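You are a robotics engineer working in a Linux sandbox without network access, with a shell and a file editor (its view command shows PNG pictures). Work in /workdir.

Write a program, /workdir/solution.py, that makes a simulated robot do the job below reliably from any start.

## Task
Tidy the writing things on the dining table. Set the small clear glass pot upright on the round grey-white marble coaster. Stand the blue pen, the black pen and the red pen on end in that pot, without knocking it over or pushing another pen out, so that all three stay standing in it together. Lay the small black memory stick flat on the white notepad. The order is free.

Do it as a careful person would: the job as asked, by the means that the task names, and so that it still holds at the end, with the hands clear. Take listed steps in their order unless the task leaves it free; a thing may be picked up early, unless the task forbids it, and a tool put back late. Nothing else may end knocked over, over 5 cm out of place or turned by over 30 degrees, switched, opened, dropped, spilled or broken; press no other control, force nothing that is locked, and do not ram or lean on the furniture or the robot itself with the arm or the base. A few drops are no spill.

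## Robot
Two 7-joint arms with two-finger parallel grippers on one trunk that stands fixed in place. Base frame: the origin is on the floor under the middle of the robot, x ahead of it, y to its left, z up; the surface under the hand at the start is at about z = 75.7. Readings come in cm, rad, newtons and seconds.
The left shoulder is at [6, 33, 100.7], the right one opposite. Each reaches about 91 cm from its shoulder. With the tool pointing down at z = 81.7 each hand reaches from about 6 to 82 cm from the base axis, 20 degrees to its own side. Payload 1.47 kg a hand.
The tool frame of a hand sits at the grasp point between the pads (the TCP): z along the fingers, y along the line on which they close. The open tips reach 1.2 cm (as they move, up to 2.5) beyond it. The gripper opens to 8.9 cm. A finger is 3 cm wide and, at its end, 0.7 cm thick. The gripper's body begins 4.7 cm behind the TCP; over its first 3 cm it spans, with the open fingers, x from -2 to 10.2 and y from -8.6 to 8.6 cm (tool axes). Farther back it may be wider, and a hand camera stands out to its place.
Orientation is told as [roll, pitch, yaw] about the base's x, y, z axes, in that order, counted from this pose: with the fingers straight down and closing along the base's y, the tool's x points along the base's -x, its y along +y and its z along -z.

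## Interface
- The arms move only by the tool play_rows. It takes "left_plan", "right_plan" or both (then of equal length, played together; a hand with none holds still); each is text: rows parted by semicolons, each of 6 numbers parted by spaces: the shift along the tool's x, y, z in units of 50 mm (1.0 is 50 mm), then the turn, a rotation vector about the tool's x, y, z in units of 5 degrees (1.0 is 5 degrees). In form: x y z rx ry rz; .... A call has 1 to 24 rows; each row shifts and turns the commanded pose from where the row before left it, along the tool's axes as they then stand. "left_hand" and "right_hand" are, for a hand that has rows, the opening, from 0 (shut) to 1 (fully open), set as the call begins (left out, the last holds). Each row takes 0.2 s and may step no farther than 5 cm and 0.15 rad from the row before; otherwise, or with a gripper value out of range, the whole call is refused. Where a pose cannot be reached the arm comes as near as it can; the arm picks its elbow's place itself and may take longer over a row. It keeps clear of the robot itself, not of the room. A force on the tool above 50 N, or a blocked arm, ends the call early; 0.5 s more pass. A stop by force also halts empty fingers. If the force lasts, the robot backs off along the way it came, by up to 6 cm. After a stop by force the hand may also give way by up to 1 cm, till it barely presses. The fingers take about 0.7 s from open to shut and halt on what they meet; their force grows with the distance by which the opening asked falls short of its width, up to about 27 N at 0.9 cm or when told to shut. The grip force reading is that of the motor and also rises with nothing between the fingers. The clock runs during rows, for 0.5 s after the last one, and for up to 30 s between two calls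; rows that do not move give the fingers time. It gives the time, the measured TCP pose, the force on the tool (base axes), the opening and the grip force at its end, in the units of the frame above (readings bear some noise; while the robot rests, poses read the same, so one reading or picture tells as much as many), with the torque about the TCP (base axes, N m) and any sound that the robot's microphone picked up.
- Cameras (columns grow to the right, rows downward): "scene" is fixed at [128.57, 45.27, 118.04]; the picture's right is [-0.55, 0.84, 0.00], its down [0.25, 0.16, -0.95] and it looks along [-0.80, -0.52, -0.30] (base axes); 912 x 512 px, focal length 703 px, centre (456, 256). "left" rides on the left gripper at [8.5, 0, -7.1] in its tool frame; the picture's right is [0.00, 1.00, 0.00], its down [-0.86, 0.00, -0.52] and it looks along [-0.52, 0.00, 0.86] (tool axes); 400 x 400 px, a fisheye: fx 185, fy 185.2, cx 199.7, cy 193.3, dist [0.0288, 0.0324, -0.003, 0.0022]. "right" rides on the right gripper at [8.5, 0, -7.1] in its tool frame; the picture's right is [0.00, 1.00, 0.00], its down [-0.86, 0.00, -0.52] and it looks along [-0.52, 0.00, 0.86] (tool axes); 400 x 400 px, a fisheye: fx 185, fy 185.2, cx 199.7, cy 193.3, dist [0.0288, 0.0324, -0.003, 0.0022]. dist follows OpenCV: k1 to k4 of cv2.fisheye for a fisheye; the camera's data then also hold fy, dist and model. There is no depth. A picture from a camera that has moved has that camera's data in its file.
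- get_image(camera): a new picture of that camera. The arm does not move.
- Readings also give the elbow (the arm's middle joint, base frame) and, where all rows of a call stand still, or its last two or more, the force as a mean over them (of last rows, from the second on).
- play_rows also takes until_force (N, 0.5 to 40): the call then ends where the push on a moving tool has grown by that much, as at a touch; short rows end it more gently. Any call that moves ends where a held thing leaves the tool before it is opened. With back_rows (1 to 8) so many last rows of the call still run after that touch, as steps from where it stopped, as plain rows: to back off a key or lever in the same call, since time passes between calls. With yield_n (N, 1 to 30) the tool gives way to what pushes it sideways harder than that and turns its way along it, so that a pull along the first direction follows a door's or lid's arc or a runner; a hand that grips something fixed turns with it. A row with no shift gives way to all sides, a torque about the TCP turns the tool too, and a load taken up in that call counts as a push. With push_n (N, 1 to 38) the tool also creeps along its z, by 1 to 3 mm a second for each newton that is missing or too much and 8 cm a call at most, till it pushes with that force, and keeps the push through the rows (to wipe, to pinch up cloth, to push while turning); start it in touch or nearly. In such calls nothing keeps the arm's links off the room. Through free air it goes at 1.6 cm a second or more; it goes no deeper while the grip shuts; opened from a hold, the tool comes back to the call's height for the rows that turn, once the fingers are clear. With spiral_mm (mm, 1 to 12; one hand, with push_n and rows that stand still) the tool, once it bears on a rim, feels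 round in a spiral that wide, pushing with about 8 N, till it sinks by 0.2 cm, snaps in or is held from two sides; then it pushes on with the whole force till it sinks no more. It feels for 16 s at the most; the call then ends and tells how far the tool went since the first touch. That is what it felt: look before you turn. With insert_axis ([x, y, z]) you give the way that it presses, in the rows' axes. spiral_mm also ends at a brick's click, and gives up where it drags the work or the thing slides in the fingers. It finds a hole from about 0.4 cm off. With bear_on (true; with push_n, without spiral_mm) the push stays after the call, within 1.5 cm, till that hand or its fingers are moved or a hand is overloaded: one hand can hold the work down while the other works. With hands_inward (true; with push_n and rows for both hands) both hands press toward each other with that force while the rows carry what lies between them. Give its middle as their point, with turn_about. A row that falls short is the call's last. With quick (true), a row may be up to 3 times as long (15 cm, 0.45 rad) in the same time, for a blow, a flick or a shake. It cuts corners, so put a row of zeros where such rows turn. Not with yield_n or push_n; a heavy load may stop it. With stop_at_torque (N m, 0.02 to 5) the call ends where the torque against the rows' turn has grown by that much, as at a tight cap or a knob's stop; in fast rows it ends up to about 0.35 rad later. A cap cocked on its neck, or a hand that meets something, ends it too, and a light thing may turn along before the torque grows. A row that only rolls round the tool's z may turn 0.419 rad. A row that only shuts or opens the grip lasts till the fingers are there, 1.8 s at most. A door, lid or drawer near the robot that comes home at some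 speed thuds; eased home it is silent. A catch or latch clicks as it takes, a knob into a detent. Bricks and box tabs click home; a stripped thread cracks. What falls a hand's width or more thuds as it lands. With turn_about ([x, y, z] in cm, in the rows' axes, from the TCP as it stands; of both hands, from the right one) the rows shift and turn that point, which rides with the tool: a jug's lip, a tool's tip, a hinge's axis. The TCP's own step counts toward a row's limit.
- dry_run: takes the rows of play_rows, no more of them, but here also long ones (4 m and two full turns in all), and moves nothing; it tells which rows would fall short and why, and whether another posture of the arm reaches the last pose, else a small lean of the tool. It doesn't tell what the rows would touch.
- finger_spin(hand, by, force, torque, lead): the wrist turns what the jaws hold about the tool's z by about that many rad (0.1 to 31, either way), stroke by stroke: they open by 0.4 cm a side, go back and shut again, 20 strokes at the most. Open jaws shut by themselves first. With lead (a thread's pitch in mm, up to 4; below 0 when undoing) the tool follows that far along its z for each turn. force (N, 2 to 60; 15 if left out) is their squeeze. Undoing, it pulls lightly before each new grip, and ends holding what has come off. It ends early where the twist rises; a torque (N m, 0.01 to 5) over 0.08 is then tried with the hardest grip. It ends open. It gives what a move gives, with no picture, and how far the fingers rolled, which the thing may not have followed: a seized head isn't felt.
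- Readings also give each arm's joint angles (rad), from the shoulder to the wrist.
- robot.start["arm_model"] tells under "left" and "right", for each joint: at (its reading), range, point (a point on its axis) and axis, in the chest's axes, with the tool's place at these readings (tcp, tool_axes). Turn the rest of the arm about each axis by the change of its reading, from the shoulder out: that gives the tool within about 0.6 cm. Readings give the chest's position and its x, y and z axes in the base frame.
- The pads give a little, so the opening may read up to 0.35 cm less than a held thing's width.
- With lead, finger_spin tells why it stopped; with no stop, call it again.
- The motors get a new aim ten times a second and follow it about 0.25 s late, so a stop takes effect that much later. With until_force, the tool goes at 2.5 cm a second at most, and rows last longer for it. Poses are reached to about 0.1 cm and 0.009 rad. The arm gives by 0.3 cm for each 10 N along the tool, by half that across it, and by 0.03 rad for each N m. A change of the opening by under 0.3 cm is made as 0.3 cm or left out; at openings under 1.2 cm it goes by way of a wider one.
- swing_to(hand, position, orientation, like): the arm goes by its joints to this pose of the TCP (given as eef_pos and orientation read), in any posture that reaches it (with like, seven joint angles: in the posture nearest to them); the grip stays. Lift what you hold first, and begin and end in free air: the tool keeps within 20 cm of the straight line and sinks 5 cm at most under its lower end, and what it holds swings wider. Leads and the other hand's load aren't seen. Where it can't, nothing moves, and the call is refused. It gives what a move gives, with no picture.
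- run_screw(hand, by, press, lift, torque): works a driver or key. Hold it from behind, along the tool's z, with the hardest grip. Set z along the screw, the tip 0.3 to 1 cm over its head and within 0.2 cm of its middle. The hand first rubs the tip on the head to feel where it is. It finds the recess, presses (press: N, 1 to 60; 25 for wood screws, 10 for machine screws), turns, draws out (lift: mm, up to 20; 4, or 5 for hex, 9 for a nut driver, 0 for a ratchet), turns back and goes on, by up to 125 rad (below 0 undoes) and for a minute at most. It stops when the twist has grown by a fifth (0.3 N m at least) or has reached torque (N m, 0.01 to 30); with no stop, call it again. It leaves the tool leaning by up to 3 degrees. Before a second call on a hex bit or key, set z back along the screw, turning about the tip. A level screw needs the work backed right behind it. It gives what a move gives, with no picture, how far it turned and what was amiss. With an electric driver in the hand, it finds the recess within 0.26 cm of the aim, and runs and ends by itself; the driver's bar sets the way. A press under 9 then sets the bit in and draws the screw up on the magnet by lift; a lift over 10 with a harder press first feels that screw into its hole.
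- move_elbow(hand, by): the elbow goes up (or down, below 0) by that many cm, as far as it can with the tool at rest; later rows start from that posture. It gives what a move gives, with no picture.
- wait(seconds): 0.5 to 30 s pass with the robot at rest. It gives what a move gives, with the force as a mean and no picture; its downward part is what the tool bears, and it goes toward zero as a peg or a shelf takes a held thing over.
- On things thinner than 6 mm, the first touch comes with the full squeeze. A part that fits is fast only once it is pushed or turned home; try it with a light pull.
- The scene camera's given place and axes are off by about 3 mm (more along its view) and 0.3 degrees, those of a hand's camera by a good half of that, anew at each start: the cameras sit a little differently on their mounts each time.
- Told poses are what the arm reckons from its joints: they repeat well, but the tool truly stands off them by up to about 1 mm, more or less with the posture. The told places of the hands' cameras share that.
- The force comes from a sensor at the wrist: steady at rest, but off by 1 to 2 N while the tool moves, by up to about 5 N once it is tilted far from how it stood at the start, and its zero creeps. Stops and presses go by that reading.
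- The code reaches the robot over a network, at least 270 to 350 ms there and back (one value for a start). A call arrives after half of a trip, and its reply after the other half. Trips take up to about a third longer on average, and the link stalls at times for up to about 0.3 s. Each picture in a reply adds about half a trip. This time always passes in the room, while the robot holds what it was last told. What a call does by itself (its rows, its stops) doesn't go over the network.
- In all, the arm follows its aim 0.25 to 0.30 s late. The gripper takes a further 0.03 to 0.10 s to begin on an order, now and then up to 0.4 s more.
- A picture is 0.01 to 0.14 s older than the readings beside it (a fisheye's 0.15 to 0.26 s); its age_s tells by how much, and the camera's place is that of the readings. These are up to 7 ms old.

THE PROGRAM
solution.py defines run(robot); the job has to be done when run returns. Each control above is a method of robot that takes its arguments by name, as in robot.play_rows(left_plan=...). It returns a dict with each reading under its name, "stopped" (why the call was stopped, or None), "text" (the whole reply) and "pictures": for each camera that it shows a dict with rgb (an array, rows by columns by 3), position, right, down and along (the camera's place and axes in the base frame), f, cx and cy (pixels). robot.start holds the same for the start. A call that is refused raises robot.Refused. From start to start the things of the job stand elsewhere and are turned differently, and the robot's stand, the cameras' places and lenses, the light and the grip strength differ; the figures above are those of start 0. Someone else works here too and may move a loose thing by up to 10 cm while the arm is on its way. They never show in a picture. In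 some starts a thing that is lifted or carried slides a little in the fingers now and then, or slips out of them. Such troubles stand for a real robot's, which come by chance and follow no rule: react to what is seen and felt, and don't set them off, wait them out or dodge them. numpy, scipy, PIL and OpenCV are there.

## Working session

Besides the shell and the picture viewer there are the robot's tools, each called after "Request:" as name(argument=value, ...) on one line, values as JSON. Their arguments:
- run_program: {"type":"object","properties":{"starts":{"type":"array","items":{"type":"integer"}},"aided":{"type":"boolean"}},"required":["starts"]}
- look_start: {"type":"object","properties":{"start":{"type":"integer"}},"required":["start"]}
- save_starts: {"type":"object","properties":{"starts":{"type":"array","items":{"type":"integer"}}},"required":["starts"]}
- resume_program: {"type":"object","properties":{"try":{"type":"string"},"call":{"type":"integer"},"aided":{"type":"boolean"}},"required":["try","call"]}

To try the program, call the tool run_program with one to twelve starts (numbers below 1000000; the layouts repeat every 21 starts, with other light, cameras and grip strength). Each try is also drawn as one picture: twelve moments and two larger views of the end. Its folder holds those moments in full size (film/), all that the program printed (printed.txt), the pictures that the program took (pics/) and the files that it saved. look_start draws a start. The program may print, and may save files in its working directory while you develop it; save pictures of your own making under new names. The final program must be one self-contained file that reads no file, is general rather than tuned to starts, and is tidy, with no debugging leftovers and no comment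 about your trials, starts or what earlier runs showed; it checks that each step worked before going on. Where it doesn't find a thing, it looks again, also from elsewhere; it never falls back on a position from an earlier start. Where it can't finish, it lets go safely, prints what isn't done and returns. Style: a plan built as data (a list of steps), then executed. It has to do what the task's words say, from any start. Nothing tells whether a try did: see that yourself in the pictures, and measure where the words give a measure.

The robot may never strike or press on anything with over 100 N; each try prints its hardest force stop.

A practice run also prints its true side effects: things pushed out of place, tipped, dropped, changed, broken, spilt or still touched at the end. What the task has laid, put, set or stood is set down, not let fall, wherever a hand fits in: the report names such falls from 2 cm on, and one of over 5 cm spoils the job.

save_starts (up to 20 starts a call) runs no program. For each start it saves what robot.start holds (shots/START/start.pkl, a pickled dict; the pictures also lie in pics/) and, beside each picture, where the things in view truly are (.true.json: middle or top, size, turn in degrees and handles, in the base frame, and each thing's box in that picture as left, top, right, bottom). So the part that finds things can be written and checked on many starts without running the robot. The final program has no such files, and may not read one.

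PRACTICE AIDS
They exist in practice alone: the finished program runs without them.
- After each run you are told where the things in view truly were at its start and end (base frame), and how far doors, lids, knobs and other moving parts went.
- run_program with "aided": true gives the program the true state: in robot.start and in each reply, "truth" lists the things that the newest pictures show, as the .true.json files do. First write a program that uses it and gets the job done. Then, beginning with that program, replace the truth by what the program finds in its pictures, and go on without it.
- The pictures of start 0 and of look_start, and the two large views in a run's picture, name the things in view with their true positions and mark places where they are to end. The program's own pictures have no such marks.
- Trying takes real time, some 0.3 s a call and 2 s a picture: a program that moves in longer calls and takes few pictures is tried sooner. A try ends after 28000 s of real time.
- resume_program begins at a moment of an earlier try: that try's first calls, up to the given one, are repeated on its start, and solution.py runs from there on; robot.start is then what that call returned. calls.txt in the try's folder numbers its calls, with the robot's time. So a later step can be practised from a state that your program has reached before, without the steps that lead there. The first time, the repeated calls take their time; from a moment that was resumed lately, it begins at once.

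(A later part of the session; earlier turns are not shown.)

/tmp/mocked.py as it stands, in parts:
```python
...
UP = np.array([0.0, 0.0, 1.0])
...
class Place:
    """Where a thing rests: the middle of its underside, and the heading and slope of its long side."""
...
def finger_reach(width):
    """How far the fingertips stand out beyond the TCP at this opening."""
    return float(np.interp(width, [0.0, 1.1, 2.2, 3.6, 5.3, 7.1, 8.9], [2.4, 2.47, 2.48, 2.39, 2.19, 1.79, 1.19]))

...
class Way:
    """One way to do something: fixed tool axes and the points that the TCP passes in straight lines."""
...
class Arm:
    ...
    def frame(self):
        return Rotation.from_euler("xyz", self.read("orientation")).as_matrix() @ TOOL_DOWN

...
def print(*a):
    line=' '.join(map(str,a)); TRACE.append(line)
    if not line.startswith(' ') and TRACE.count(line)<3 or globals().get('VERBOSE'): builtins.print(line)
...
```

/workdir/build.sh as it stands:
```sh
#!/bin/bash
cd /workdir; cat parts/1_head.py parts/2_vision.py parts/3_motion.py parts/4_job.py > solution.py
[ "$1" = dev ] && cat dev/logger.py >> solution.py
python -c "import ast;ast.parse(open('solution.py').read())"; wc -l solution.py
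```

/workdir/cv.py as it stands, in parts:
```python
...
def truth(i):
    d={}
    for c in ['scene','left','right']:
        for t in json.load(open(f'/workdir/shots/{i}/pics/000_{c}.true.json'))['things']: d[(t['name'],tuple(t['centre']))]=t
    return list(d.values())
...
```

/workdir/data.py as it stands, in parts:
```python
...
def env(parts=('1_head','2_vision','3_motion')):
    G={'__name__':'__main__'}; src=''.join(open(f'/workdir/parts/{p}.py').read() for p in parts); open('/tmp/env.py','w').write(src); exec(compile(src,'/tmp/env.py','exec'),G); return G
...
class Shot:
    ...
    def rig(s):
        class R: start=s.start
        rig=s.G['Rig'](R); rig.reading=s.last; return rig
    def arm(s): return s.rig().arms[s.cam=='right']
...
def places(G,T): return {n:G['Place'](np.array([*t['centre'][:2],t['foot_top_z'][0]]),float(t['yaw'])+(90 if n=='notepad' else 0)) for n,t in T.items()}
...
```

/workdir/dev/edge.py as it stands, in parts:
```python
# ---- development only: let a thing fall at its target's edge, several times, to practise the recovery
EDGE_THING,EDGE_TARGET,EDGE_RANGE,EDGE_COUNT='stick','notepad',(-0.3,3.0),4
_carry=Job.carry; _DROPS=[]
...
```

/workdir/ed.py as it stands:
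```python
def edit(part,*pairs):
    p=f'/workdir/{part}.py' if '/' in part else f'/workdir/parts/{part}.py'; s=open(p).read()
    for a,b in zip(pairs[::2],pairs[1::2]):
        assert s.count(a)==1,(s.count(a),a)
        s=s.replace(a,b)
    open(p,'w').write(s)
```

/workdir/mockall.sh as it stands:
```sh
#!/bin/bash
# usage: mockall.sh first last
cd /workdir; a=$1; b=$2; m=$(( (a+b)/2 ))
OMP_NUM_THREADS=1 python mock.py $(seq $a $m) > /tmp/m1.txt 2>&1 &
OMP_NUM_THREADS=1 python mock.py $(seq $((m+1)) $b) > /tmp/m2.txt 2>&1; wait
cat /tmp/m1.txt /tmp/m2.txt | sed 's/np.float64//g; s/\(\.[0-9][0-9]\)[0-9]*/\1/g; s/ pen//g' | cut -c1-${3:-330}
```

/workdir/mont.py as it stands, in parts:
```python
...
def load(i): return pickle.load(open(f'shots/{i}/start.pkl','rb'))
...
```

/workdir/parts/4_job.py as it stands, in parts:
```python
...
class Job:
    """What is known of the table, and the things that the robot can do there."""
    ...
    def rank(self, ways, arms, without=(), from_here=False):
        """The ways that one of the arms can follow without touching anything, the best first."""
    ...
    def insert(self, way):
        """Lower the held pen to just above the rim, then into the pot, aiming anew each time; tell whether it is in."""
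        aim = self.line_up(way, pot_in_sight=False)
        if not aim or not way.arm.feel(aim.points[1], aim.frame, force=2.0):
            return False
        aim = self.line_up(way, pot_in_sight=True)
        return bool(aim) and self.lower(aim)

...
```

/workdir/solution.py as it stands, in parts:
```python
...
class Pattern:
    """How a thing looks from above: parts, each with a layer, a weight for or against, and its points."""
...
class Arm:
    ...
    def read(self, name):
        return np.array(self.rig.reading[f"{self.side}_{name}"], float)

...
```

```bash
cd /workdir; grep -n "likeliest bowl\|likeliest notepad\|notepad'" runs/036_start0/trace.txt | cut -c1-130; awk '/#1 /,/#14 /' runs/036_start0/trace.txt | sed 's/  */ /g; s/ q \[.*\]//; s/STOP.*/STOP/' | cut -c1-120; awk '/#33 /,/#39 /' runs/036_start0/trace.txt | sed 's/  */ /g; s/ q \[.*\]//; s/STOP.*/STOP/' | cut -c1-150
cat > /tmp/t.py <<'E'
import sys; sys.path.insert(0,'/workdir')
import data,numpy as np
G=data.env(('1_head','2_vision','3_motion','4_job')); globals().update({k:v for k,v in G.items() if not k.startswith('__')})
import pickle
log=pickle.load(open('/workdir/runs/036_start0/log.pkl','rb')); start=pickle.load(open('/workdir/runs/025_start0/log.pkl','rb'))[0][2]
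class R: pass
R.start=start; job=Job(R); e=[e for e in log if 'shift_of' in e[0]][0]; job.rig.reading=e[3]; arm=job.rig.arms[1]
np.set_printoptions(precision=2,suppress=True); print(arm.frame,arm.joints,arm.chain.low,arm.chain.high)
foot=np.array([70.6,-32.2,76.5]); job.places['notepad']=Place(np.array([70.8,-32.3,75.7]),90.)
for bowl in(0,1):
  if bowl: job.places['bowl']=Place(np.array([87.9,-47.33,75.7]))
  frames = arm.frame @ Rotation.from_euler("y", [[-50], [50]], degrees=True).as_matrix()
  ways = [Way(frame, [foot + up * UP - finger_reach(arm.width) * frame[:, 2] for up in (9.0, 1.2)], frame[2, 2]) for frame in frames]
  print(frames[:,:,2],[(w.cost,w.joints) for w in job.rank(ways,[arm])])
E
python /tmp/t.py
```

```text
3:      ~ likeliest bowl ([84.63, -32.02, 75.7], 0.0, 0.0) [0.36, 0.35, 0.35, 0.35] UNSURE
15:      ~ likeliest bowl ([87.9, -47.33, 75.7], 0.0, 0.0) [0.53, 0.53, 0.53, 0.53] 
16:      ~ likeliest notepad ([70.74, -32.15, 75.7], 90.9, 0.0) [0.79, 0.51, 0.44, 0.27] 
48:      ~ likeliest notepad ([70.74, -32.22, 75.7], 90.9, 0.0) [0.83, 0.83, 0.44, 0.36] 
61:        * ('notepad', 0) [70.3, -34.3, 76.1] 179.0 0 [75.7, 76.5] 
64:      ~ likeliest notepad ([70.34, -34.1, 75.7], 88.9, 0.0) [1.02, 0.64, 0.63, 0.55] 
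92:      ~ likeliest notepad ([70.21, -34.1, 75.7], 89.8, 0.0) [0.88, 0.88, 0.37, 0.32] 
107:      ~ likeliest notepad ([70.34, -34.08, 75.7], 89.1, 0.0) [1.02, 1.01, 0.6, 0.48] 
154:      ~ likeliest notepad ([70.34, -34.08, 75.7], 89.7, 0.0) [0.89, 0.89, 0.4, 0.28] 
169:      ~ likeliest notepad ([70.47, -34.06, 75.7], 89.1, 0.0) [1.03, 1.03, 0.62, 0.5] 
197:      ~ likeliest notepad ([70.29, -28.07, 75.7], -2.0, 0.0) [0.55, 0.5, 0.48, 0.47] UNSURE
208:      ~ likeliest notepad ([70.32, -33.93, 75.7], 89.1, 0.0) [0.99, 0.6, 0.47, 0.47] 
211:      ~ likeliest notepad ([70.35, -33.92, 75.7], 89.2, 0.0) [1.05, 1.05, 0.62, 0.5] 
 #1 pic0 left look<survey
 #2 pic1 right look<survey
 ~ likeliest bowl ([84.63, -32.02, 75.7], 0.0, 0.0) [0.36, 0.35, 0.35, 0.35] UNSURE
 #3 t180.5 l swing<travel<survey [43.37, 20.0, 98.99] w8.88 F[0.2, -0.2, -0.1] dq 0.05
 #4 pic2 left look<survey
 #5 t183.3 l swing<travel<survey [58.53, 8.04, 99.02] w8.88 F[0.3, -0.1, 0.4] dq 0.04
 #6 pic3 left look<survey
 #7 t186.4 l swing<travel<begin<park<survey [57.49, 34.43, 103.75] w8.88 F[0.5, -0.1, -0.1] dq 0.19
 #8 t189.2 r swing<travel<survey [45.97, -29.36, 99.01] w0.0 F[0.4, -0.3, 0.4] dq 0.02
 #9 pic4 right look<survey
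 #10 t193.0 r swing<travel<survey [61.98, -20.85, 98.98] w0.0 F[0.4, -0.1, 0.6] dq 0.02
 #11 pic5 right look<survey
 #12 t197.7 r swing<travel<begin<park<survey [52.0, -33.05, 103.69] w0.0 F[2.3, 1.3, 1.9] dq 0.17
 #13 t199.5 r grip<begin<park<survey [52.01, -32.97, 103.67] w8.88 F[1.9, 1.1, 1.7]
 ~ likeliest bowl ([87.9, -47.33, 75.7], 0.0, 0.0) [0.53, 0.53, 0.53, 0.53] 
 ~ likeliest notepad ([70.74, -32.15, 75.7], 90.9, 0.0) [0.79, 0.51, 0.44, 0.27] 
 ~ likeliest coaster ([67.48, 3.38, 75.7], 0.0, 0.0) [0.47, 0.35, 0.3, 0.23] 
 ~ likeliest pot ([45.45, 27.71, 75.7], 0.0, 0.0) [0.31, 0.27, 0.25, 0.24] UNSURE
 ~ likeliest stick ([70.01, -17.74, 75.7], 171.4, 0.0) [0.77, 0.77, 0.66, 0.52] UNSURE
 ~ likeliest blue pen ([52.7, -36.19, 75.7], 296.0, 0.0) [0.96, 0.79, 0.67, 0.53] 
 ~ likeliest black pen ([68.88, -18.04, 75.7], 353.4, 0.0) [0.81, 0.68, 0.64, 0.55] 
 ~ likeliest red pen ([47.12, -10.27, 75.7], 97.4, 0.0) [0.77, 0.6, 0.5, 0.45] 
 #14 t220.8 r swing<travel<begin<look_down_on<known:stick [64.09, -14.4, 92.99] w8.88 F[-1.0, -0.6, -0.5] dq 0.02
 #33 t258.1 r slide<feel<put_down<put_back<recover [69.35, -19.47, 78.53] w4.16 F[-2.6, -1.0, -1.7] STOP
 #34 t259.6 r grip<let_go<put_down<put_back<recover [69.37, -19.52, 78.51] w8.2 F[-2.5, -0.8, -1.9]
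 #35 t262.4 r slide<rise<recover [69.13, -19.77, 89.56] w8.2 F[-1.7, -1.7, -2.9]
 * ('notepad', 0) [70.3, -34.3, 76.1] 179.0 0 [75.7, 76.5] 
 #36 t264.8 r swing<travel<begin<look_down_on<inspect:stick [70.71, -25.29, 89.98] w8.2 F[-0.9, -0.4, -0.9] dq 0.01
 #37 pic12 right look<look_down_on<inspect:stick
 ~ likeliest notepad ([70.34, -34.1, 75.7], 88.9, 0.0) [1.02, 0.64, 0.63, 0.55] 
 ~ likeliest stick ([69.45, -18.19, 75.7], 168.0, 0.0) [0.9, 0.82, 0.68, 0.63] UNSURE
 ~ likeliest stick ([71.41, -19.41, 75.7], 292.4, 0.0) [0.45, 0.45, 0.26, 0.24] UNSURE EDGE
 #38 t267.9 r swing<travel<begin<look_down_on<known:stick [69.35, -12.66, 93.0] w8.2 F[-1.1, -0.5, -0.6] dq 0.01
 #39 pic13 right look<look_down_on<known:stick<put:stick
[[-0.16 -0.98 -0.11]
 [-0.8   0.2  -0.56]
 [ 0.57 -0.   -0.82]] [ 0.23  0.97 -0.07  1.08 -0.51  1.36  2.13] [-3.05 -2.02 -3.05 -0.05 -3.05 -1.66 -3.05] [3.05 2.06 3.05 3.16 3.05 3.11 3.05]
[[ 0.06  0.26 -0.97]
 [-0.2  -0.98 -0.09]] [(np.float64(-0.7516139732981769), array([-0.04,  0.65, -0.05,  1.4 ,  0.34,  1.07,  1.53]))]
[[ 0.06  0.26 -0.97]
 [-0.2  -0.98 -0.09]] []
```

```bash
cd /workdir; python - <<'E'
import glob,re,pickle,numpy as np
rows=[]
for f in sorted(glob.glob('runs/0*/trace.txt')):
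    if int(f[5:8])>25: continue
    L=[l for l in open(f) if 'likeliest bowl' in l]
    if len(L)>=2: rows.append((f[5:-10],*[[float(x) for x in re.findall(r'-?\d+\.\d+',l)] for l in L[:2]]))
print(len(rows))
seen={}
for r in sorted(rows,key=lambda r:min(r[1][5],r[2][5])):
    lay=int(r[0].split('start')[1])%21
    if lay in seen: continue
    seen[lay]=1
    import cv
    t=[t['centre'][:2] for t in cv.truth(lay) if t['name']=='fruit bowl']
    print(r[0],lay,t,r[1][:2],r[1][5],r[2][:2],r[2][5])
E
```

```text
51
014_start67 4 [] [79.23, 58.08] 0.75 [72.74, 55.5] 0.72
025_start0 0 [] [71.5, 49.3] 0.73 [72.83, 53.49] 0.79
013_start47 5 [] [70.06, 59.08] 0.77 [68.56, 57.29] 0.83
013_start59 17 [] [66.43, 53.19] 0.78 [66.43, 53.35] 0.86
016_start79 16 [] [68.58, 55.36] 0.78 [66.32, 50.57] 0.85
024_start630012 12 [] [64.01, 57.67] 0.78 [64.79, 59.08] 0.79
013_start50 8 [[72.4, 54.6]] [67.06, 47.4] 0.8 [69.45, 50.73] 0.83
013_start57 15 [] [63.87, 59.37] 0.8 [64.36, 59.24] 0.82
014_start69 6 [] [59.26, 66.16] 0.8 [58.18, 65.24] 0.84
013_start56 14 [] [62.71, 56.1] 0.82 [64.71, 58.54] 0.85
014_start66 3 [] [59.73, 60.44] 0.83 [59.98, 60.29] 0.85
014_start65 2 [] [58.52, 63.58] 0.85 [58.14, 61.56] 0.88
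013_start60 18 [[68.1, 50.0]] [65.98, 48.83] 0.88 [67.46, 48.76] 0.86
014_start64 1 [] [58.06, 61.21] 0.86 [57.95, 61.46] 0.88
014_start70 7 [] [56.53, 65.24] 0.87 [56.08, 65.72] 0.86
015_start74 11 [] [65.58, 58.66] 0.87 [65.66, 58.53] 0.86
015_start72 9 [] [65.18, 51.2] 0.87 [65.34, 50.26] 0.89
016_start82 19 [] [58.18, 58.82] 0.87 [58.66, 57.82] 0.92
015_start76 13 [] [67.34, 54.16] 0.89 [67.37, 53.24] 0.88
025_start20 20 [] [59.44, 57.04] 0.92 [60.04, 57.21] 0.91
015_start73 10 [] [56.35, 68.17] 0.96 [56.35, 68.17] 0.96
```

```bash
cd /workdir; python - <<'E'
from ed import edit
edit('2_vision','Pattern(8.0, 1.5, range(1), 0.45,','Pattern(8.0, 1.5, range(1), 0.58,')
E
./build.sh dev; sed "s/'stick','notepad',(-0.3,3.0),4/'pot','coaster',(-0.5,3.0),3/" dev/edge.py >> solution.py
```

```text
1515 solution.py
```

Request:
run_program(starts=[1,2,5,8], aided=true)

```text
start 1: the program ran to its end; ended at 164 s after 88 calls; force stops 0; side effects: none; picture: runs/038_start1/film.png
truly, at the start (base frame, cm): yoghurt pot middle [50.4, 32.9, 79.1], turned 74.0 degrees; marble coaster middle [46.4, 15.5, 76.3], turned 158.0 degrees; pen middle [42.7, -29.7, 76.2], turned 89.0 degrees; pen middle [31.9, 21.8, 76.2], turned -68.0 degrees; pen middle [35.4, -20.3, 76.2], turned 10.0 degrees; memory stick middle [69.1, 6.3, 76.2], turned -88.0 degrees; notepad middle [55.4, -21.2, 76.1], turned 7.0 degrees
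truly, at the end (base frame, cm): yoghurt pot middle [46.1, 14.3, 80.3], turned 95.0 degrees; marble coaster middle [46.4, 15.3, 76.3], turned 158.0 degrees; pen middle [42.7, -29.7, 76.2], turned 89.0 degrees; pen middle [31.9, 21.8, 76.2], turned -68.0 degrees; pen middle [35.4, -20.3, 76.2], turned 10.0 degrees; memory stick middle [69.1, 6.3, 76.2], turned -88.0 degrees; notepad middle [55.4, -21.2, 76.1], turned 7.0 degrees; comb middle [74.4, 30.7, 76.0], turned -16.0 degrees
DROP 27 2.5 0
the pot slipped out of the fingers
DROP 43 1.0 17
the pot slipped out of the fingers
DROP 61 0.9 21
at target True
cpu 34.924636488

start 2: the program ran to its end; ended at 232 s after 124 calls; force stops 0; side effects: none; picture: runs/038_start2/film.png
truly, at the start (base frame, cm): yoghurt pot middle [33.3, 27.2, 79.1], turned -3.0 degrees; marble coaster middle [56.7, 8.2, 76.3], turned -74.0 degrees; pen middle [44.3, -6.7, 76.2], turned -74.0 degrees; pen middle [39.6, 21.8, 76.2], turned -177.0 degrees; pen middle [32.3, -2.3, 76.2], turned 152.0 degrees; memory stick middle [69.8, 9.1, 76.2], turned -88.0 degrees; notepad middle [62.4, -24.0, 76.1], turned -125.0 degrees
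truly, at the end (base frame, cm): yoghurt pot middle [56.5, 8.1, 80.3], turned -64.0 degrees; marble coaster middle [56.7, 8.2, 76.3], turned -74.0 degrees; pen middle [44.3, -6.7, 76.2], turned -74.0 degrees; pen middle [39.6, 21.8, 76.2], turned -177.0 degrees; pen middle [32.3, -2.3, 76.2], turned 152.0 degrees; memory stick middle [69.8, 9.1, 76.2], turned -88.0 degrees; notepad middle [62.4, -24.0, 76.1], turned -125.0 degrees; lip balm middle [86.4, -12.8, 77.2], turned -88.0 degrees; comb middle [75.1, 33.5, 76.0], turned -16.0 degrees
DROP 25 2.0 0
the pot slipped out of the fingers
DROP 41 -0.4 26
the pot slipped out of the fingers
could not get hold of the pot
DROP 97 1.7 16
at target True
cpu 48.120804757

start 5: the program ran to its end; ended at 169 s after 87 calls; force stops 0; side effects: none; picture: runs/038_start5/film.png
truly, at the start (base frame, cm): yoghurt pot middle [67.7, 31.9, 79.1], turned -74.0 degrees; marble coaster middle [63.0, 17.3, 76.3], turned -67.0 degrees; pen middle [65.6, -26.3, 76.2], turned -10.0 degrees; pen middle [49.0, 35.8, 76.2], turned 155.0 degrees; pen middle [63.2, 5.0, 76.2], turned 13.0 degrees; memory stick middle [75.2, 3.6, 76.2], turned -95.0 degrees; notepad middle [72.5, -17.1, 76.1], turned -95.0 degrees
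truly, at the end (base frame, cm): yoghurt pot middle [62.9, 17.1, 80.3], turned -80.0 degrees; marble coaster middle [63.0, 17.3, 76.3], turned -67.0 degrees; pen middle [65.6, -26.3, 76.2], turned -10.0 degrees; pen middle [49.0, 35.8, 76.2], turned 155.0 degrees; pen middle [63.2, 5.0, 76.2], turned 13.0 degrees; memory stick middle [75.2, 3.6, 76.2], turned -95.0 degrees; notepad middle [72.5, -17.1, 76.1], turned -95.0 degrees; comb middle [83.2, 27.3, 76.0], turned -23.0 degrees
DROP 27 -0.2 23
the pot slipped out of the fingers
DROP 45 0.7 24
the pot slipped out of the fingers
DROP 63 3.0 0
at target True
cpu 34.055289908

start 8: the program ran to its end; ended at 392 s after 205 calls; force stops 0; side effects: yoghurt pot tipped; picture: runs/038_start8/film.png
truly, at the start (base frame, cm): yoghurt pot middle [55.3, 31.7, 79.1], turned 140.0 degrees; marble coaster middle [60.9, -2.4, 76.3], turned 150.0 degrees; pen middle [53.4, -35.1, 76.2], turned -174.0 degrees; pen middle [41.5, 9.7, 76.2], turned 67.0 degrees; pen middle [29.3, -22.1, 76.2], turned -171.0 degrees; memory stick middle [75.8, -0.8, 76.2], turned -96.0 degrees; notepad middle [73.9, -30.4, 76.1], turned 35.0 degrees; fruit bowl middle [72.4, 54.6, 94.0], turned -61.0 degrees
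truly, at the end (base frame, cm): yoghurt pot middle [59.7, 10.2, 78.5], turned 176.0 degrees; marble coaster middle [60.9, -2.4, 76.3], turned 150.0 degrees; pen middle [53.4, -35.1, 76.2], turned -174.0 degrees; pen middle [41.5, 9.7, 76.2], turned 67.0 degrees; pen middle [29.3, -22.1, 76.2], turned -171.0 degrees; memory stick middle [75.8, -0.8, 76.2], turned -96.0 degrees; notepad middle [73.9, -30.4, 76.1], turned 35.0 degrees; comb middle [84.5, 22.6, 76.0], turned -24.0 degrees; fruit bowl middle [72.4, 54.6, 94.0], turned -61.0 degrees; lip balm middle [89.3, -24.7, 77.2], turned -96.0 degrees
DROP 33 -0.3 91
the pot slipped out of the fingers
the pot is nowhere to be seen
the pot is nowhere to be seen
at target False
cpu 58.225817713
```

```bash
cd /workdir; ./build.sh; awk 'length>120{print FILENAME": "FNR}' solution.py; python -m pyflakes solution.py 2>&1 | head; python - <<'E'
import ast,re,collections
s=open('/workdir/solution.py').read(); t=ast.parse(s)
names=[n.name for n in ast.walk(t) if isinstance(n,(ast.FunctionDef,ast.ClassDef))]+[x.id for n in t.body if isinstance(n,ast.Assign) for x in ast.walk(n.targets[0]) if isinstance(x,ast.Name)]
print('used once:',[n for n in names if len(re.findall(r'\b'+n+r'\b',s))<2])
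for f in ast.walk(t):
    if isinstance(f,ast.FunctionDef):
        st={x.id for x in ast.walk(f) if isinstance(x,ast.Name) and isinstance(x.ctx,ast.Store)}|{a.arg for a in f.args.args}
        ld={x.id for x in ast.walk(f) if isinstance(x,ast.Name) and isinstance(x.ctx,ast.Load)}
        if st-ld-{'_','self'}: print(f.name,st-ld-{'_','self'})
print(re.findall(r'.*(?:truth|open\(|pickle|imwrite|trial|debug).*',s))
E
cat dev/aided_eyes.py | head -40 | cut -c1-160; FUZZ=0.05 timeout 560 ./mockall.sh 0 15 200
```

```text
1445 solution.py
python3.13: No module named pyflakes
used once: ['run']
[]

# ---- development stand-in for the vision: reads the truth
class View:
    def __init__(self, picture): self.position=np.array(picture['position'])
    def hide(self, s): pass
class Mount:
    def correct(self,*a): pass
NAMES={'yoghurt pot':'pot','marble coaster':'coaster','memory stick':'stick','notepad':'notepad','fruit bowl':'bowl'}
TRUTH={}
def note_truth(reply):
    if 'truth' not in reply: return
    pens=[t for t in reply['truth'] if t['name']=='pen']
    for t in reply['truth']:
        if t['name'] in NAMES: TRUTH[NAMES[t['name']]]=t
    if len(pens)==3:
        for n,t in zip(PENS,pens): TRUTH[n]=t
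def true_rod(t):
    h=t['foot_top_z'][1]-t['foot_top_z'][0]
    e=np.radians(np.arange(0,85,0.25)); e=e[np.argmin(np.abs(12*np.sin(e)+1.3*np.cos(e)-h))]
    if abs(np.degrees(e)-t['tilt'])<3 or h>11.85 and t['tilt']>70: e=np.radians(t['tilt'])
    d=bearing(float(t['yaw']))*np.cos(e)-UP*np.sin(e)
    return Rod(np.array(t['centre'])+6*d,-d)
def lattice(steps, reach):
    """All combinations of up to `reach` steps either way along each axis."""
    counts = np.indices([2 * reach + 1] * len(steps)).reshape(len(steps), -1).T - reach
    return np.unique(counts * np.array(steps), axis=0)


def climb(match, start, steps):
    """The best values near a start, found on ever finer grids, and their match."""
    grid, best = lattice(steps, 2), np.array(start, float)
    for scale in (1, 0.6, 0.3, 0.15):
        matches = match(best + scale * grid)
        best = best + scale * grid[matches.argmax()]
    return best, matches.max()



TABLE_MIDDLE=np.array([56.0, 8.0, TABLE]); PATTERNS=('bowl','notepad','coaster','pot','stick')+PENS
import random
Traceback (most recent call last):
  File "/workdir/mock.py", line 94, in <module>
    with contextlib.redirect_stdout(sys.stdout if verbose else buf): G['run'](m)
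                                                                     ~~~~~~~~^^^
  File "mocked", line 1180, in run
  File "mocked", line 1122, in run
  File "mocked", line 1091, in attempt
  File "mocked", line 671, in survey
  File "mocked", line 685, in take_stock
TypeError: tuple indices must be integers or slices, not str
Traceback (most recent call last):
  File "/workdir/mock.py", line 94, in <module>
    with contextlib.redirect_stdout(sys.stdout if verbose else buf): G['run'](m)
                                                                     ~~~~~~~~^^^
  File "mocked", line 1180, in run
  File "mocked", line 1122, in run
  File "mocked", line 1091, in attempt
  File "mocked", line 671, in survey
  File "mocked", line 685, in take_stock
TypeError: tuple indices must be integers or slices, not str
Traceback (most recent call last):
  File "/workdir/mock.py", line 94, in <module>
    with contextlib.redirect_stdout(sys.stdout if verbose else buf): G['run'](m)
                                                                     ~~~~~~~~^^^
  File "mocked", line 1180, in run
  File "mocked", line 1122, in run
  File "mocked", line 1091, in attempt
  File "mocked", line 671, in survey
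  File "mocked", line 685, in take_stock
TypeError: tuple indices must be integers or slices, not str
Traceback (most recent call last):
  File "/workdir/mock.py", line 94, in <module>
    with contextlib.redirect_stdout(sys.stdout if verbose else buf): G['run'](m)
                                                                     ~~~~~~~~^^^
  File "mocked", line 1180, in run
  File "mocked", line 1122, in run
  File "mocked", line 1091, in attempt
  File "mocked", line 671, in survey
  File "mocked", line 685, in take_stock
TypeError: tuple indices must be integers or slices, not str
Traceback (most recent call last):
  File "/workdir/mock.py", line 94, in <module>
    with contextlib.redirect_stdout(sys.stdout if verbose else buf): G['run'](m)
                                                                     ~~~~~~~~^^^
  File "mocked", line 1180, in run
  File "mocked", line 1122, in run
  File "mocked", line 1091, in attempt
  File "mocked", line 671, in survey
  File "mocked", line 685, in take_stock
TypeError: tuple indices must be integers or slices, not str
Traceback (most recent call last):
  File "/workdir/mock.py", line 94, in <module>
    with contextlib.redirect_stdout(sys.stdout if verbose else buf): G['run'](m)
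                                                                     ~~~~~~~~^^^
  File "mocked", line 1180, in run
  File "mocked", line 1122, in run
  File "mocked", line 1091, in attempt
  File "mocked", line 671, in survey
  File "mocked", line 685, in take_stock
TypeError: tuple indices must be integers or slices, not str
Traceback (most recent call last):
  File "/workdir/mock.py", line 94, in <module>
    with contextlib.redirect_stdout(sys.stdout if verbose else buf): G['run'](m)
                                                                     ~~~~~~~~^^^
  File "mocked", line 1180, in run
  File "mocked", line 1122, in run
  File "mocked", line 1091, in attempt
  File "mocked", line 671, in survey
  File "mocked", line 685, in take_stock
TypeError: tuple indices must be integers or slices, not str
Traceback (most recent call last):
  File "/workdir/mock.py", line 94, in <module>
    with contextlib.redirect_stdout(sys.stdout if verbose else buf): G['run'](m)
                                                                     ~~~~~~~~^^^
  File "mocked", line 1180, in run
  File "mocked", line 1122, in run
  File "mocked", line 1091, in attempt
  File "mocked", line 671, in survey
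  File "mocked", line 685, in take_stock
TypeError: tuple indices must be integers or slices, not str
== 0 robot time 1 cpu 0 []
== 1 robot time 1 cpu 0 []
== 2 robot time 1 cpu 0 []
== 3 robot time 1 cpu 0 []
== 4 robot time 1 cpu 0 []
== 5 robot time 1 cpu 0 []
== 6 robot time 1 cpu 0 []
== 7 robot time 1 cpu 0 []
Traceback (most recent call last):
  File "/workdir/mock.py", line 94, in <module>
    with contextlib.redirect_stdout(sys.stdout if verbose else buf): G['run'](m)
                                                                     ~~~~~~~~^^^
  File "mocked", line 1180, in run
  File "mocked", line 1122, in run
  File "mocked", line 1091, in attempt
  File "mocked", line 671, in survey
  File "mocked", line 685, in take_stock
TypeError: tuple indices must be integers or slices, not str
Traceback (most recent call last):
  File "/workdir/mock.py", line 94, in <module>
    with contextlib.redirect_stdout(sys.stdout if verbose else buf): G['run'](m)
                                                                     ~~~~~~~~^^^
  File "mocked", line 1180, in run
  File "mocked", line 1122, in run
  File "mocked", line 1091, in attempt
  File "mocked", line 671, in survey
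  File "mocked", line 685, in take_stock
TypeError: tuple indices must be integers or slices, not str
Traceback (most recent call last):
  File "/workdir/mock.py", line 94, in <module>
    with contextlib.redirect_stdout(sys.stdout if verbose else buf): G['run'](m)
                                                                     ~~~~~~~~^^^
  File "mocked", line 1180, in run
  File "mocked", line 1122, in run
  File "mocked", line 1091, in attempt
  File "mocked", line 671, in survey
  File "mocked", line 685, in take_stock
TypeError: tuple indices must be integers or slices, not str
Traceback (most recent call last):
  File "/workdir/mock.py", line 94, in <module>
    with contextlib.redirect_stdout(sys.stdout if verbose else buf): G['run'](m)
                                                                     ~~~~~~~~^^^
  File "mocked", line 1180, in run
  File "mocked", line 1122, in run
  File "mocked", line 1091, in attempt
  File "mocked", line 671, in survey
  File "mocked", line 685, in take_stock
TypeError: tuple indices must be integers or slices, not str
Traceback (most recent call last):
  File "/workdir/mock.py", line 94, in <module>
    with contextlib.redirect_stdout(sys.stdout if verbose else buf): G['run'](m)
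                                                                     ~~~~~~~~^^^
  File "mocked", line 1180, in run
  File "mocked", line 1122, in run
  File "mocked", line 1091, in attempt
  File "mocked", line 671, in survey
  File "mocked", line 685, in take_stock
TypeError: tuple indices must be integers or slices, not str
Traceback (most recent call last):
  File "/workdir/mock.py", line 94, in <module>
    with contextlib.redirect_stdout(sys.stdout if verbose else buf): G['run'](m)
                                                                     ~~~~~~~~^^^
  File "mocked", line 1180, in run
  File "mocked", line 1122, in run
  File "mocked", line 1091, in attempt
  File "mocked", line 671, in survey
  File "mocked", line 685, in take_stock
TypeError: tuple indices must be integers or slices, not str
Traceback (most recent call last):
  File "/workdir/mock.py", line 94, in <module>
    with contextlib.redirect_stdout(sys.stdout if verbose else buf): G['run'](m)
                                                                     ~~~~~~~~^^^
  File "mocked", line 1180, in run
  File "mocked", line 1122, in run
  File "mocked", line 1091, in attempt
  File "mocked", line 671, in survey
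  File "mocked", line 685, in take_stock
TypeError: tuple indices must be integers or slices, not str
Traceback (most recent call last):
  File "/workdir/mock.py", line 94, in <module>
    with contextlib.redirect_stdout(sys.stdout if verbose else buf): G['run'](m)
                                                                     ~~~~~~~~^^^
  File "mocked", line 1180, in run
  File "mocked", line 1122, in run
  File "mocked", line 1091, in attempt
  File "mocked", line 671, in survey
  File "mocked", line 685, in take_stock
TypeError: tuple indices must be integers or slices, not str
== 8 robot time 1 cpu 0 []
== 9 robot time 1 cpu 0 []
== 10 robot time 1 cpu 0 []
== 11 robot time 1 cpu 0 []
== 12 robot time 1 cpu 0 []
== 13 robot time 1 cpu 0 []
== 14 robot time 1 cpu 0 []
== 15 robot time 1 cpu 0 []
```

```bash
cd /workdir; sed -i "s/PATTERNS=('bowl','notepad','coaster','pot','stick')+PENS/PATTERNS=dict.fromkeys(('bowl','notepad','coaster','pot','stick')+PENS)/" dev/aided_eyes.py; sed -n '41,80p' dev/aided_eyes.py | cut -c1-220
```

```text
FUZZ=[0.]
def unlucky(k=1): return random.random()<FUZZ[0]*k
class Eyes:
    def __init__(self, places): self.places=places
    def likeliest(self, name, pattern, views, near, reach):
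        p,ok=self._likeliest(name,views,near,reach); return p,1 if ok else -1
    def _likeliest(self, name, views, near, reach):
        if name=='bowl':
            t=TRUTH['stick']; p=Place(np.array([*t['centre'][:2],TABLE]),t['yaw']+90.)
            return Place(p.point(-9.3,54.7)),True
        t=TRUTH[name]
        p=Place(np.array([*t['centre'][:2],t['foot_top_z'][0]]),float(t['yaw'])+(90 if name=='notepad' else 0) if name not in('pot','coaster') else 0.)
        return p,not(name in PENS and t['foot_top_z'][1]>80 or unlucky(3) or level_distance(p.foot,near)>reach)
    def find(self, name, views, near, reach):
        p,ok=self._likeliest(name,views,near,reach); return p if ok else None
    def find_carried(self, view, foot):
        t=TRUTH['pot']; return np.array([*t['centre'][:2],t['foot_top_z'][0]])
    def find_held(self, name, views, held, position, frame): return held
    def find_potted(self, name, view, expected):
        r=true_rod(TRUTH[name]); f=self.places['pot'].point(up=POT_FLOOR)
        c=r.end+6*r.axis; a=r.axis*[-1,-1,1]; m=Rod(c-6*a,a)
        if level_distance(m.end+7*m.axis,f)>2.3 or level_distance(m.end,f)>2.6: pass
        elif level_distance(r.end,f)>2.6 or r.axis[0]<0<m.axis[0]: r=m
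        return r if level_distance(r.end,f)<3.5 and r.axis[2]>0.5 and not unlucky(3) else None
```

Request:
run_program(starts=[210000,210001,210002,210003,210004,210005,210006,210007,210008,210009,210010])

```text
start 210000: the program ran to its end; ended at 307 s after 142 calls; force stops 0; side effects: none; picture: runs/039_start210000/film.png
truly, at the start (base frame, cm): yoghurt pot middle [45.4, 27.7, 79.1], turned 9.0 degrees; marble coaster middle [67.8, 2.5, 76.3], turned 70.0 degrees; pen middle [53.0, -36.1, 76.2], turned -63.0 degrees; pen middle [46.9, 3.8, 76.2], turned 30.0 degrees; pen middle [47.3, -10.6, 76.2], turned 98.0 degrees; memory stick middle [81.2, 0.5, 76.2], turned -93.0 degrees; notepad middle [70.8, -32.3, 76.1], turned 180.0 degrees
truly, at the end (base frame, cm): yoghurt pot middle [67.8, 2.9, 80.3], turned 9.0 degrees; marble coaster middle [67.8, 2.5, 76.3], turned 70.0 degrees; pen middle [68.1, 4.3, 82.9], turned -166.0 degrees; pen middle [68.7, 3.3, 82.5], turned -165.0 degrees; pen middle [69.0, 2.1, 82.7], turned -165.0 degrees; memory stick middle [70.9, -32.3, 77.0], turned -93.0 degrees; notepad middle [70.8, -32.3, 76.1], turned 180.0 degrees; fruit bowl middle [74.6, 55.6, 94.0], turned -58.0 degrees
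All done.

start 210001: the program ran to its end; ended at 273 s after 127 calls; force stops 0; side effects: none; picture: runs/039_start210001/film.png
truly, at the start (base frame, cm): yoghurt pot middle [50.4, 32.9, 79.1], turned 74.0 degrees; marble coaster middle [46.4, 15.5, 76.3], turned 158.0 degrees; pen middle [42.7, -29.7, 76.2], turned 89.0 degrees; pen middle [31.9, 21.8, 76.2], turned -68.0 degrees; pen middle [35.4, -20.3, 76.2], turned 10.0 degrees; memory stick middle [69.1, 6.3, 76.2], turned -88.0 degrees; notepad middle [55.4, -21.2, 76.1], turned 7.0 degrees
truly, at the end (base frame, cm): yoghurt pot middle [46.3, 15.7, 80.3], turned 74.0 degrees; marble coaster middle [46.4, 15.5, 76.3], turned 158.0 degrees; pen middle [47.1, 16.8, 82.7], turned -180.0 degrees; pen middle [47.2, 15.7, 82.5], turned 180.0 degrees; pen middle [47.1, 14.4, 82.8], turned -180.0 degrees; memory stick middle [55.3, -21.6, 77.0], turned -88.0 degrees; notepad middle [55.4, -21.2, 76.1], turned 7.0 degrees; fruit bowl middle [58.0, 60.7, 94.0], turned -53.0 degrees; comb middle [74.4, 30.7, 76.0], turned -16.0 degrees
All done.

start 210002: the program ran to its end; ended at 283 s after 137 calls; force stops 0; side effects: none; picture: runs/039_start210002/film.png
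truly, at the start (base frame, cm): yoghurt pot middle [33.3, 27.2, 79.1], turned -3.0 degrees; marble coaster middle [56.7, 8.2, 76.3], turned -74.0 degrees; pen middle [44.3, -6.7, 76.2], turned -74.0 degrees; pen middle [39.6, 21.8, 76.2], turned -177.0 degrees; pen middle [32.3, -2.3, 76.2], turned 152.0 degrees; memory stick middle [69.8, 9.1, 76.2], turned -88.0 degrees; notepad middle [62.4, -24.0, 76.1], turned -125.0 degrees
truly, at the end (base frame, cm): yoghurt pot middle [56.6, 8.1, 80.3], turned -2.0 degrees; marble coaster middle [56.7, 8.2, 76.3], turned -74.0 degrees; pen middle [57.5, 8.6, 82.5], turned -173.0 degrees; pen middle [57.6, 7.3, 82.6], turned -173.0 degrees; pen middle [57.0, 9.6, 83.0], turned -176.0 degrees; memory stick middle [62.1, -24.4, 77.0], turned -89.0 degrees; notepad middle [62.4, -24.0, 76.1], turned -125.0 degrees; comb middle [75.1, 33.5, 76.0], turned -16.0 degrees; fruit bowl middle [58.7, 63.5, 94.0], turned -53.0 degrees; lip balm middle [86.4, -12.8, 77.2], turned -88.0 degrees
the stick slipped out of the fingers
All done.

start 210003: the program ran to its end; ended at 284 s after 131 calls; force stops 0; side effects: none; picture: runs/039_start210003/film.png
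truly, at the start (base frame, cm): yoghurt pot middle [60.9, 22.8, 79.1], turned 62.0 degrees; marble coaster middle [57.4, 7.1, 76.3], turned -64.0 degrees; pen middle [46.8, -16.1, 76.2], turned -165.0 degrees; pen middle [35.2, 11.9, 76.2], turned -53.0 degrees; pen middle [40.0, -6.1, 76.2], turned 146.0 degrees; memory stick middle [73.6, 6.8, 76.2], turned -85.0 degrees; notepad middle [67.6, -26.3, 76.1], turned -139.0 degrees
truly, at the end (base frame, cm): yoghurt pot middle [57.5, 7.1, 80.3], turned 63.0 degrees; marble coaster middle [57.5, 7.1, 76.3], turned -64.0 degrees; pen middle [58.1, 5.6, 82.8], turned 169.0 degrees; pen middle [58.5, 8.2, 82.8], turned 170.0 degrees; pen middle [58.5, 7.1, 82.5], turned 176.0 degrees; memory stick middle [67.9, -26.4, 77.0], turned -85.0 degrees; notepad middle [67.6, -26.3, 76.1], turned -139.0 degrees; fruit bowl middle [59.5, 60.4, 94.0], turned -50.0 degrees; comb middle [77.6, 31.4, 76.0], turned -13.0 degrees
All done.

start 210004: the program ran to its end; ended at 278 s after 130 calls; force stops 0; side effects: none; picture: runs/039_start210004/film.png
truly, at the start (base frame, cm): yoghurt pot middle [70.4, 29.4, 79.1], turned -10.0 degrees; marble coaster middle [64.1, 0.6, 76.3], turned 21.0 degrees; pen middle [49.6, -32.0, 76.2], turned -170.0 degrees; pen middle [41.1, 20.0, 76.2], turned -66.0 degrees; pen middle [43.5, -5.3, 76.2], turned -134.0 degrees; memory stick middle [78.5, 1.5, 76.2], turned -96.0 degrees; notepad middle [71.8, -30.3, 76.1], turned 127.0 degrees
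truly, at the end (base frame, cm): yoghurt pot middle [64.5, 1.0, 80.3], turned -10.0 degrees; marble coaster middle [64.1, 0.6, 76.3], turned 21.0 degrees; pen middle [65.6, -0.2, 83.2], turned 3.0 degrees; pen middle [65.2, 2.3, 82.9], turned 175.0 degrees; pen middle [65.5, 1.0, 82.5], turned -179.0 degrees; memory stick middle [71.6, -31.1, 77.0], turned -97.0 degrees; notepad middle [71.8, -30.3, 76.1], turned 127.0 degrees; fruit bowl middle [75.1, 56.9, 94.0], turned -61.0 degrees
All done.

start 210005: the program ran to its end; ended at 269 s after 133 calls; force stops 0; side effects: none; picture: runs/039_start210005/film.png
truly, at the start (base frame, cm): yoghurt pot middle [67.7, 31.9, 79.1], turned -74.0 degrees; marble coaster middle [63.0, 17.3, 76.3], turned -67.0 degrees; pen middle [65.6, -26.3, 76.2], turned -10.0 degrees; pen middle [49.0, 35.8, 76.2], turned 155.0 degrees; pen middle [63.2, 5.0, 76.2], turned 13.0 degrees; memory stick middle [75.2, 3.6, 76.2], turned -95.0 degrees; notepad middle [72.5, -17.1, 76.1], turned -95.0 degrees
truly, at the end (base frame, cm): yoghurt pot middle [61.5, 16.5, 80.3], turned -72.0 degrees; marble coaster middle [62.7, 16.3, 76.3], turned -67.0 degrees; pen middle [61.7, 17.4, 83.0], turned 180.0 degrees; pen middle [62.9, 17.4, 82.9], turned 153.0 degrees; pen middle [62.4, 15.8, 82.5], turned 170.0 degrees; memory stick middle [72.4, -17.6, 77.0], turned -95.0 degrees; notepad middle [72.5, -17.1, 76.1], turned -95.0 degrees; fruit bowl middle [70.3, 58.9, 94.0], turned -60.0 degrees; comb middle [83.2, 27.3, 76.0], turned -23.0 degrees; lip balm middle [89.3, -20.0, 77.2], turned -95.0 degrees
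All done.

start 210006: the program ran to its end; ended at 274 s after 131 calls; force stops 0; side effects: none; picture: runs/039_start210006/film.png
truly, at the start (base frame, cm): yoghurt pot middle [44.6, 33.4, 79.1], turned -119.0 degrees; marble coaster middle [55.0, 6.2, 76.3], turned 96.0 degrees; pen middle [64.5, -27.6, 76.2], turned 15.0 degrees; pen middle [32.0, 25.7, 76.2], turned -149.0 degrees; pen middle [39.6, -7.4, 76.2], turned 85.0 degrees; memory stick middle [73.4, 10.6, 76.2], turned -83.0 degrees; notepad middle [76.6, -15.4, 76.1], turned 99.0 degrees
truly, at the end (base frame, cm): yoghurt pot middle [54.9, 6.2, 80.3], turned -120.0 degrees; marble coaster middle [55.0, 6.2, 76.3], turned 96.0 degrees; pen middle [55.8, 5.0, 82.8], turned 178.0 degrees; pen middle [55.8, 7.5, 82.9], turned 171.0 degrees; pen middle [55.9, 6.2, 82.5], turned 175.0 degrees; memory stick middle [76.6, -15.3, 77.0], turned -82.0 degrees; notepad middle [76.7, -15.4, 76.1], turned 99.0 degrees; comb middle [76.6, 35.4, 76.0], turned -11.0 degrees; fruit bowl middle [57.6, 63.8, 94.0], turned -48.0 degrees
All done.

start 210007: the program ran to its end; ended at 266 s after 125 calls; force stops 0; side effects: none; picture: runs/039_start210007/film.png
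truly, at the start (base frame, cm): yoghurt pot middle [44.4, 10.0, 79.1], turned 100.0 degrees; marble coaster middle [56.9, 9.6, 76.3], turned -7.0 degrees; pen middle [60.0, -20.3, 76.2], turned 113.0 degrees; pen middle [37.5, 19.7, 76.2], turned 10.0 degrees; pen middle [27.9, 3.5, 76.2], turned 161.0 degrees; memory stick middle [71.9, 11.8, 76.2], turned -83.0 degrees; notepad middle [74.7, -17.0, 76.1], turned 0.0 degrees
truly, at the end (base frame, cm): yoghurt pot middle [57.0, 9.7, 80.3], turned 99.0 degrees; marble coaster middle [56.9, 9.6, 76.3], turned -7.0 degrees; pen middle [57.3, 8.2, 82.9], turned 168.0 degrees; pen middle [57.9, 9.2, 82.5], turned 165.0 degrees; pen middle [58.2, 10.4, 82.6], turned 165.0 degrees; memory stick middle [74.8, -16.9, 77.0], turned -83.0 degrees; notepad middle [74.7, -17.0, 76.1], turned 0.0 degrees; comb middle [75.0, 36.6, 76.0], turned -11.0 degrees; fruit bowl middle [56.0, 64.9, 94.0], turned -48.0 degrees
All done.

start 210008: the program ran to its end; ended at 288 s after 131 calls; force stops 0; side effects: none; picture: runs/039_start210008/film.png
truly, at the start (base frame, cm): yoghurt pot middle [55.3, 31.7, 79.1], turned 140.0 degrees; marble coaster middle [60.9, -2.4, 76.3], turned 150.0 degrees; pen middle [53.3, -35.1, 76.2], turned -174.0 degrees; pen middle [41.5, 9.7, 76.2], turned 67.0 degrees; pen middle [29.3, -22.1, 76.2], turned -171.0 degrees; memory stick middle [75.8, -0.8, 76.2], turned -96.0 degrees; notepad middle [73.9, -30.4, 76.1], turned 35.0 degrees
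truly, at the end (base frame, cm): yoghurt pot middle [60.8, -2.4, 80.3], turned 140.0 degrees; marble coaster middle [60.9, -2.4, 76.3], turned 150.0 degrees; pen middle [62.1, -3.5, 83.1], turned 6.0 degrees; pen middle [61.8, -2.3, 82.5], turned -178.0 degrees; pen middle [61.6, -1.2, 82.8], turned 178.0 degrees; memory stick middle [73.5, -31.0, 77.0], turned -96.0 degrees; notepad middle [73.9, -30.4, 76.1], turned 35.0 degrees; fruit bowl middle [72.4, 54.6, 94.0], turned -61.0 degrees; lip balm middle [89.3, -24.8, 77.2], turned -96.0 degrees; comb middle [84.5, 22.6, 76.0], turned -24.0 degrees
All done.

start 210009: the program ran to its end; ended at 337 s after 151 calls; force stops 0; side effects: none; picture: runs/039_start210009/film.png
truly, at the start (base frame, cm): yoghurt pot middle [53.3, 27.0, 79.1], turned 23.0 degrees; marble coaster middle [51.6, 6.1, 76.3], turned 51.0 degrees; pen middle [48.7, -35.1, 76.2], turned -96.0 degrees; pen middle [37.9, 25.2, 76.2], turned -29.0 degrees; pen middle [31.4, -0.5, 76.2], turned -107.0 degrees; memory stick middle [73.6, -3.9, 76.2], turned -91.0 degrees; notepad middle [66.6, -34.9, 76.1], turned 51.0 degrees
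truly, at the end (base frame, cm): yoghurt pot middle [51.2, 6.0, 80.3], turned 21.0 degrees; marble coaster middle [51.6, 6.1, 76.3], turned 51.0 degrees; pen middle [52.1, 4.8, 82.8], turned 179.0 degrees; pen middle [52.3, 7.2, 83.2], turned -9.0 degrees; pen middle [52.3, 6.1, 82.5], turned 175.0 degrees; memory stick middle [66.3, -35.4, 77.0], turned -90.0 degrees; notepad middle [66.6, -34.9, 76.1], turned 51.0 degrees; fruit bowl middle [65.0, 50.9, 94.0], turned -56.0 degrees
the right arm was stopped on its way
the blue pen slipped out of the fingers
All done.

start 210010: the program ran to its end; ended at 287 s after 130 calls; force stops 0; side effects: none; picture: runs/039_start210010/film.png
truly, at the start (base frame, cm): yoghurt pot middle [55.6, 33.7, 79.1], turned 174.0 degrees; marble coaster middle [59.2, 13.6, 76.3], turned 13.0 degrees; pen middle [46.5, -9.5, 76.2], turned 5.0 degrees; pen middle [41.2, 13.2, 76.2], turned 155.0 degrees; pen middle [31.7, 2.1, 76.2], turned -84.0 degrees; memory stick middle [72.0, 15.0, 76.2], turned -84.0 degrees; notepad middle [67.0, -13.3, 76.1], turned 102.0 degrees; comb middle [75.5, 39.7, 76.0], turned -12.0 degrees
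truly, at the end (base frame, cm): yoghurt pot middle [59.1, 13.7, 80.3], turned 174.0 degrees; marble coaster middle [59.2, 13.6, 76.3], turned 13.0 degrees; pen middle [60.2, 14.6, 82.7], turned 170.0 degrees; pen middle [60.1, 13.3, 82.5], turned 170.0 degrees; pen middle [59.7, 12.4, 82.9], turned 174.0 degrees; memory stick middle [67.1, -14.0, 77.0], turned -84.0 degrees; notepad middle [67.0, -13.3, 76.1], turned 102.0 degrees; comb middle [75.5, 39.7, 76.0], turned -12.0 degrees; fruit bowl middle [57.0, 68.4, 94.0], turned -49.0 degrees
All done.
```

```bash
cd /workdir; cp solution.py dev/solution_v3.py; rm -rf dev/parts_v3; cp -r parts dev/parts_v3; ls runs/039_start210005/pics | grep png | head -36 | tr '\n' ' '; sed -n 30,62p runs/039_start210005/calls.txt | tr '\n' ';'
```

```text
000_left.png 000_right.png 000_scene.png 001_left.png 002_right.png 004_left.png 007_left.png 011_right.png 013_right.png 018_right.png 020_right.png 023_right.png 029_right.png 030_left.png 038_right.png 044_left.png 047_left.png 050_left.png 055_left.png 057_left.png 061_left.png 064_left.png 065_left.png 066_right.png 069_left.png 070_left.png 071_right.png 077_left.png 080_left.png 082_left.png 085_left.png 091_left.png 092_right.png 094_left.png 095_right.png 104_left.png 30 74.5 s get_image;31 81.7 s swing_to;32 83.1 s swing_to;33 85.1 s swing_to;34 86.5 s swing_to;35 86.7 s get_image;36 89.7 s play_rows;37 90.0 s get_image;38 92.2 s play_rows;39 92.5 s get_image;40 95.7 s play_rows;41 97.6 s play_rows;42 99.1 s play_rows;43 99.4 s get_image;44 101.6 s play_rows;45 101.9 s get_image;46 103.4 s play_rows;47 104.4 s play_rows;48 104.7 s get_image;49 106.0 s play_rows;50 107.7 s play_rows;51 108.0 s get_image;52 108.6 s get_image;53 109.2 s get_image;54 110.6 s play_rows;55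 110.9 s get_image;56 111.5 s get_image;57 112.0 s get_image;58 114.5 s play_rows;59 116.0 s play_rows;60 117.6 s play_rows;61 119.7 s swing_to;62 120.0 s get_image;
```

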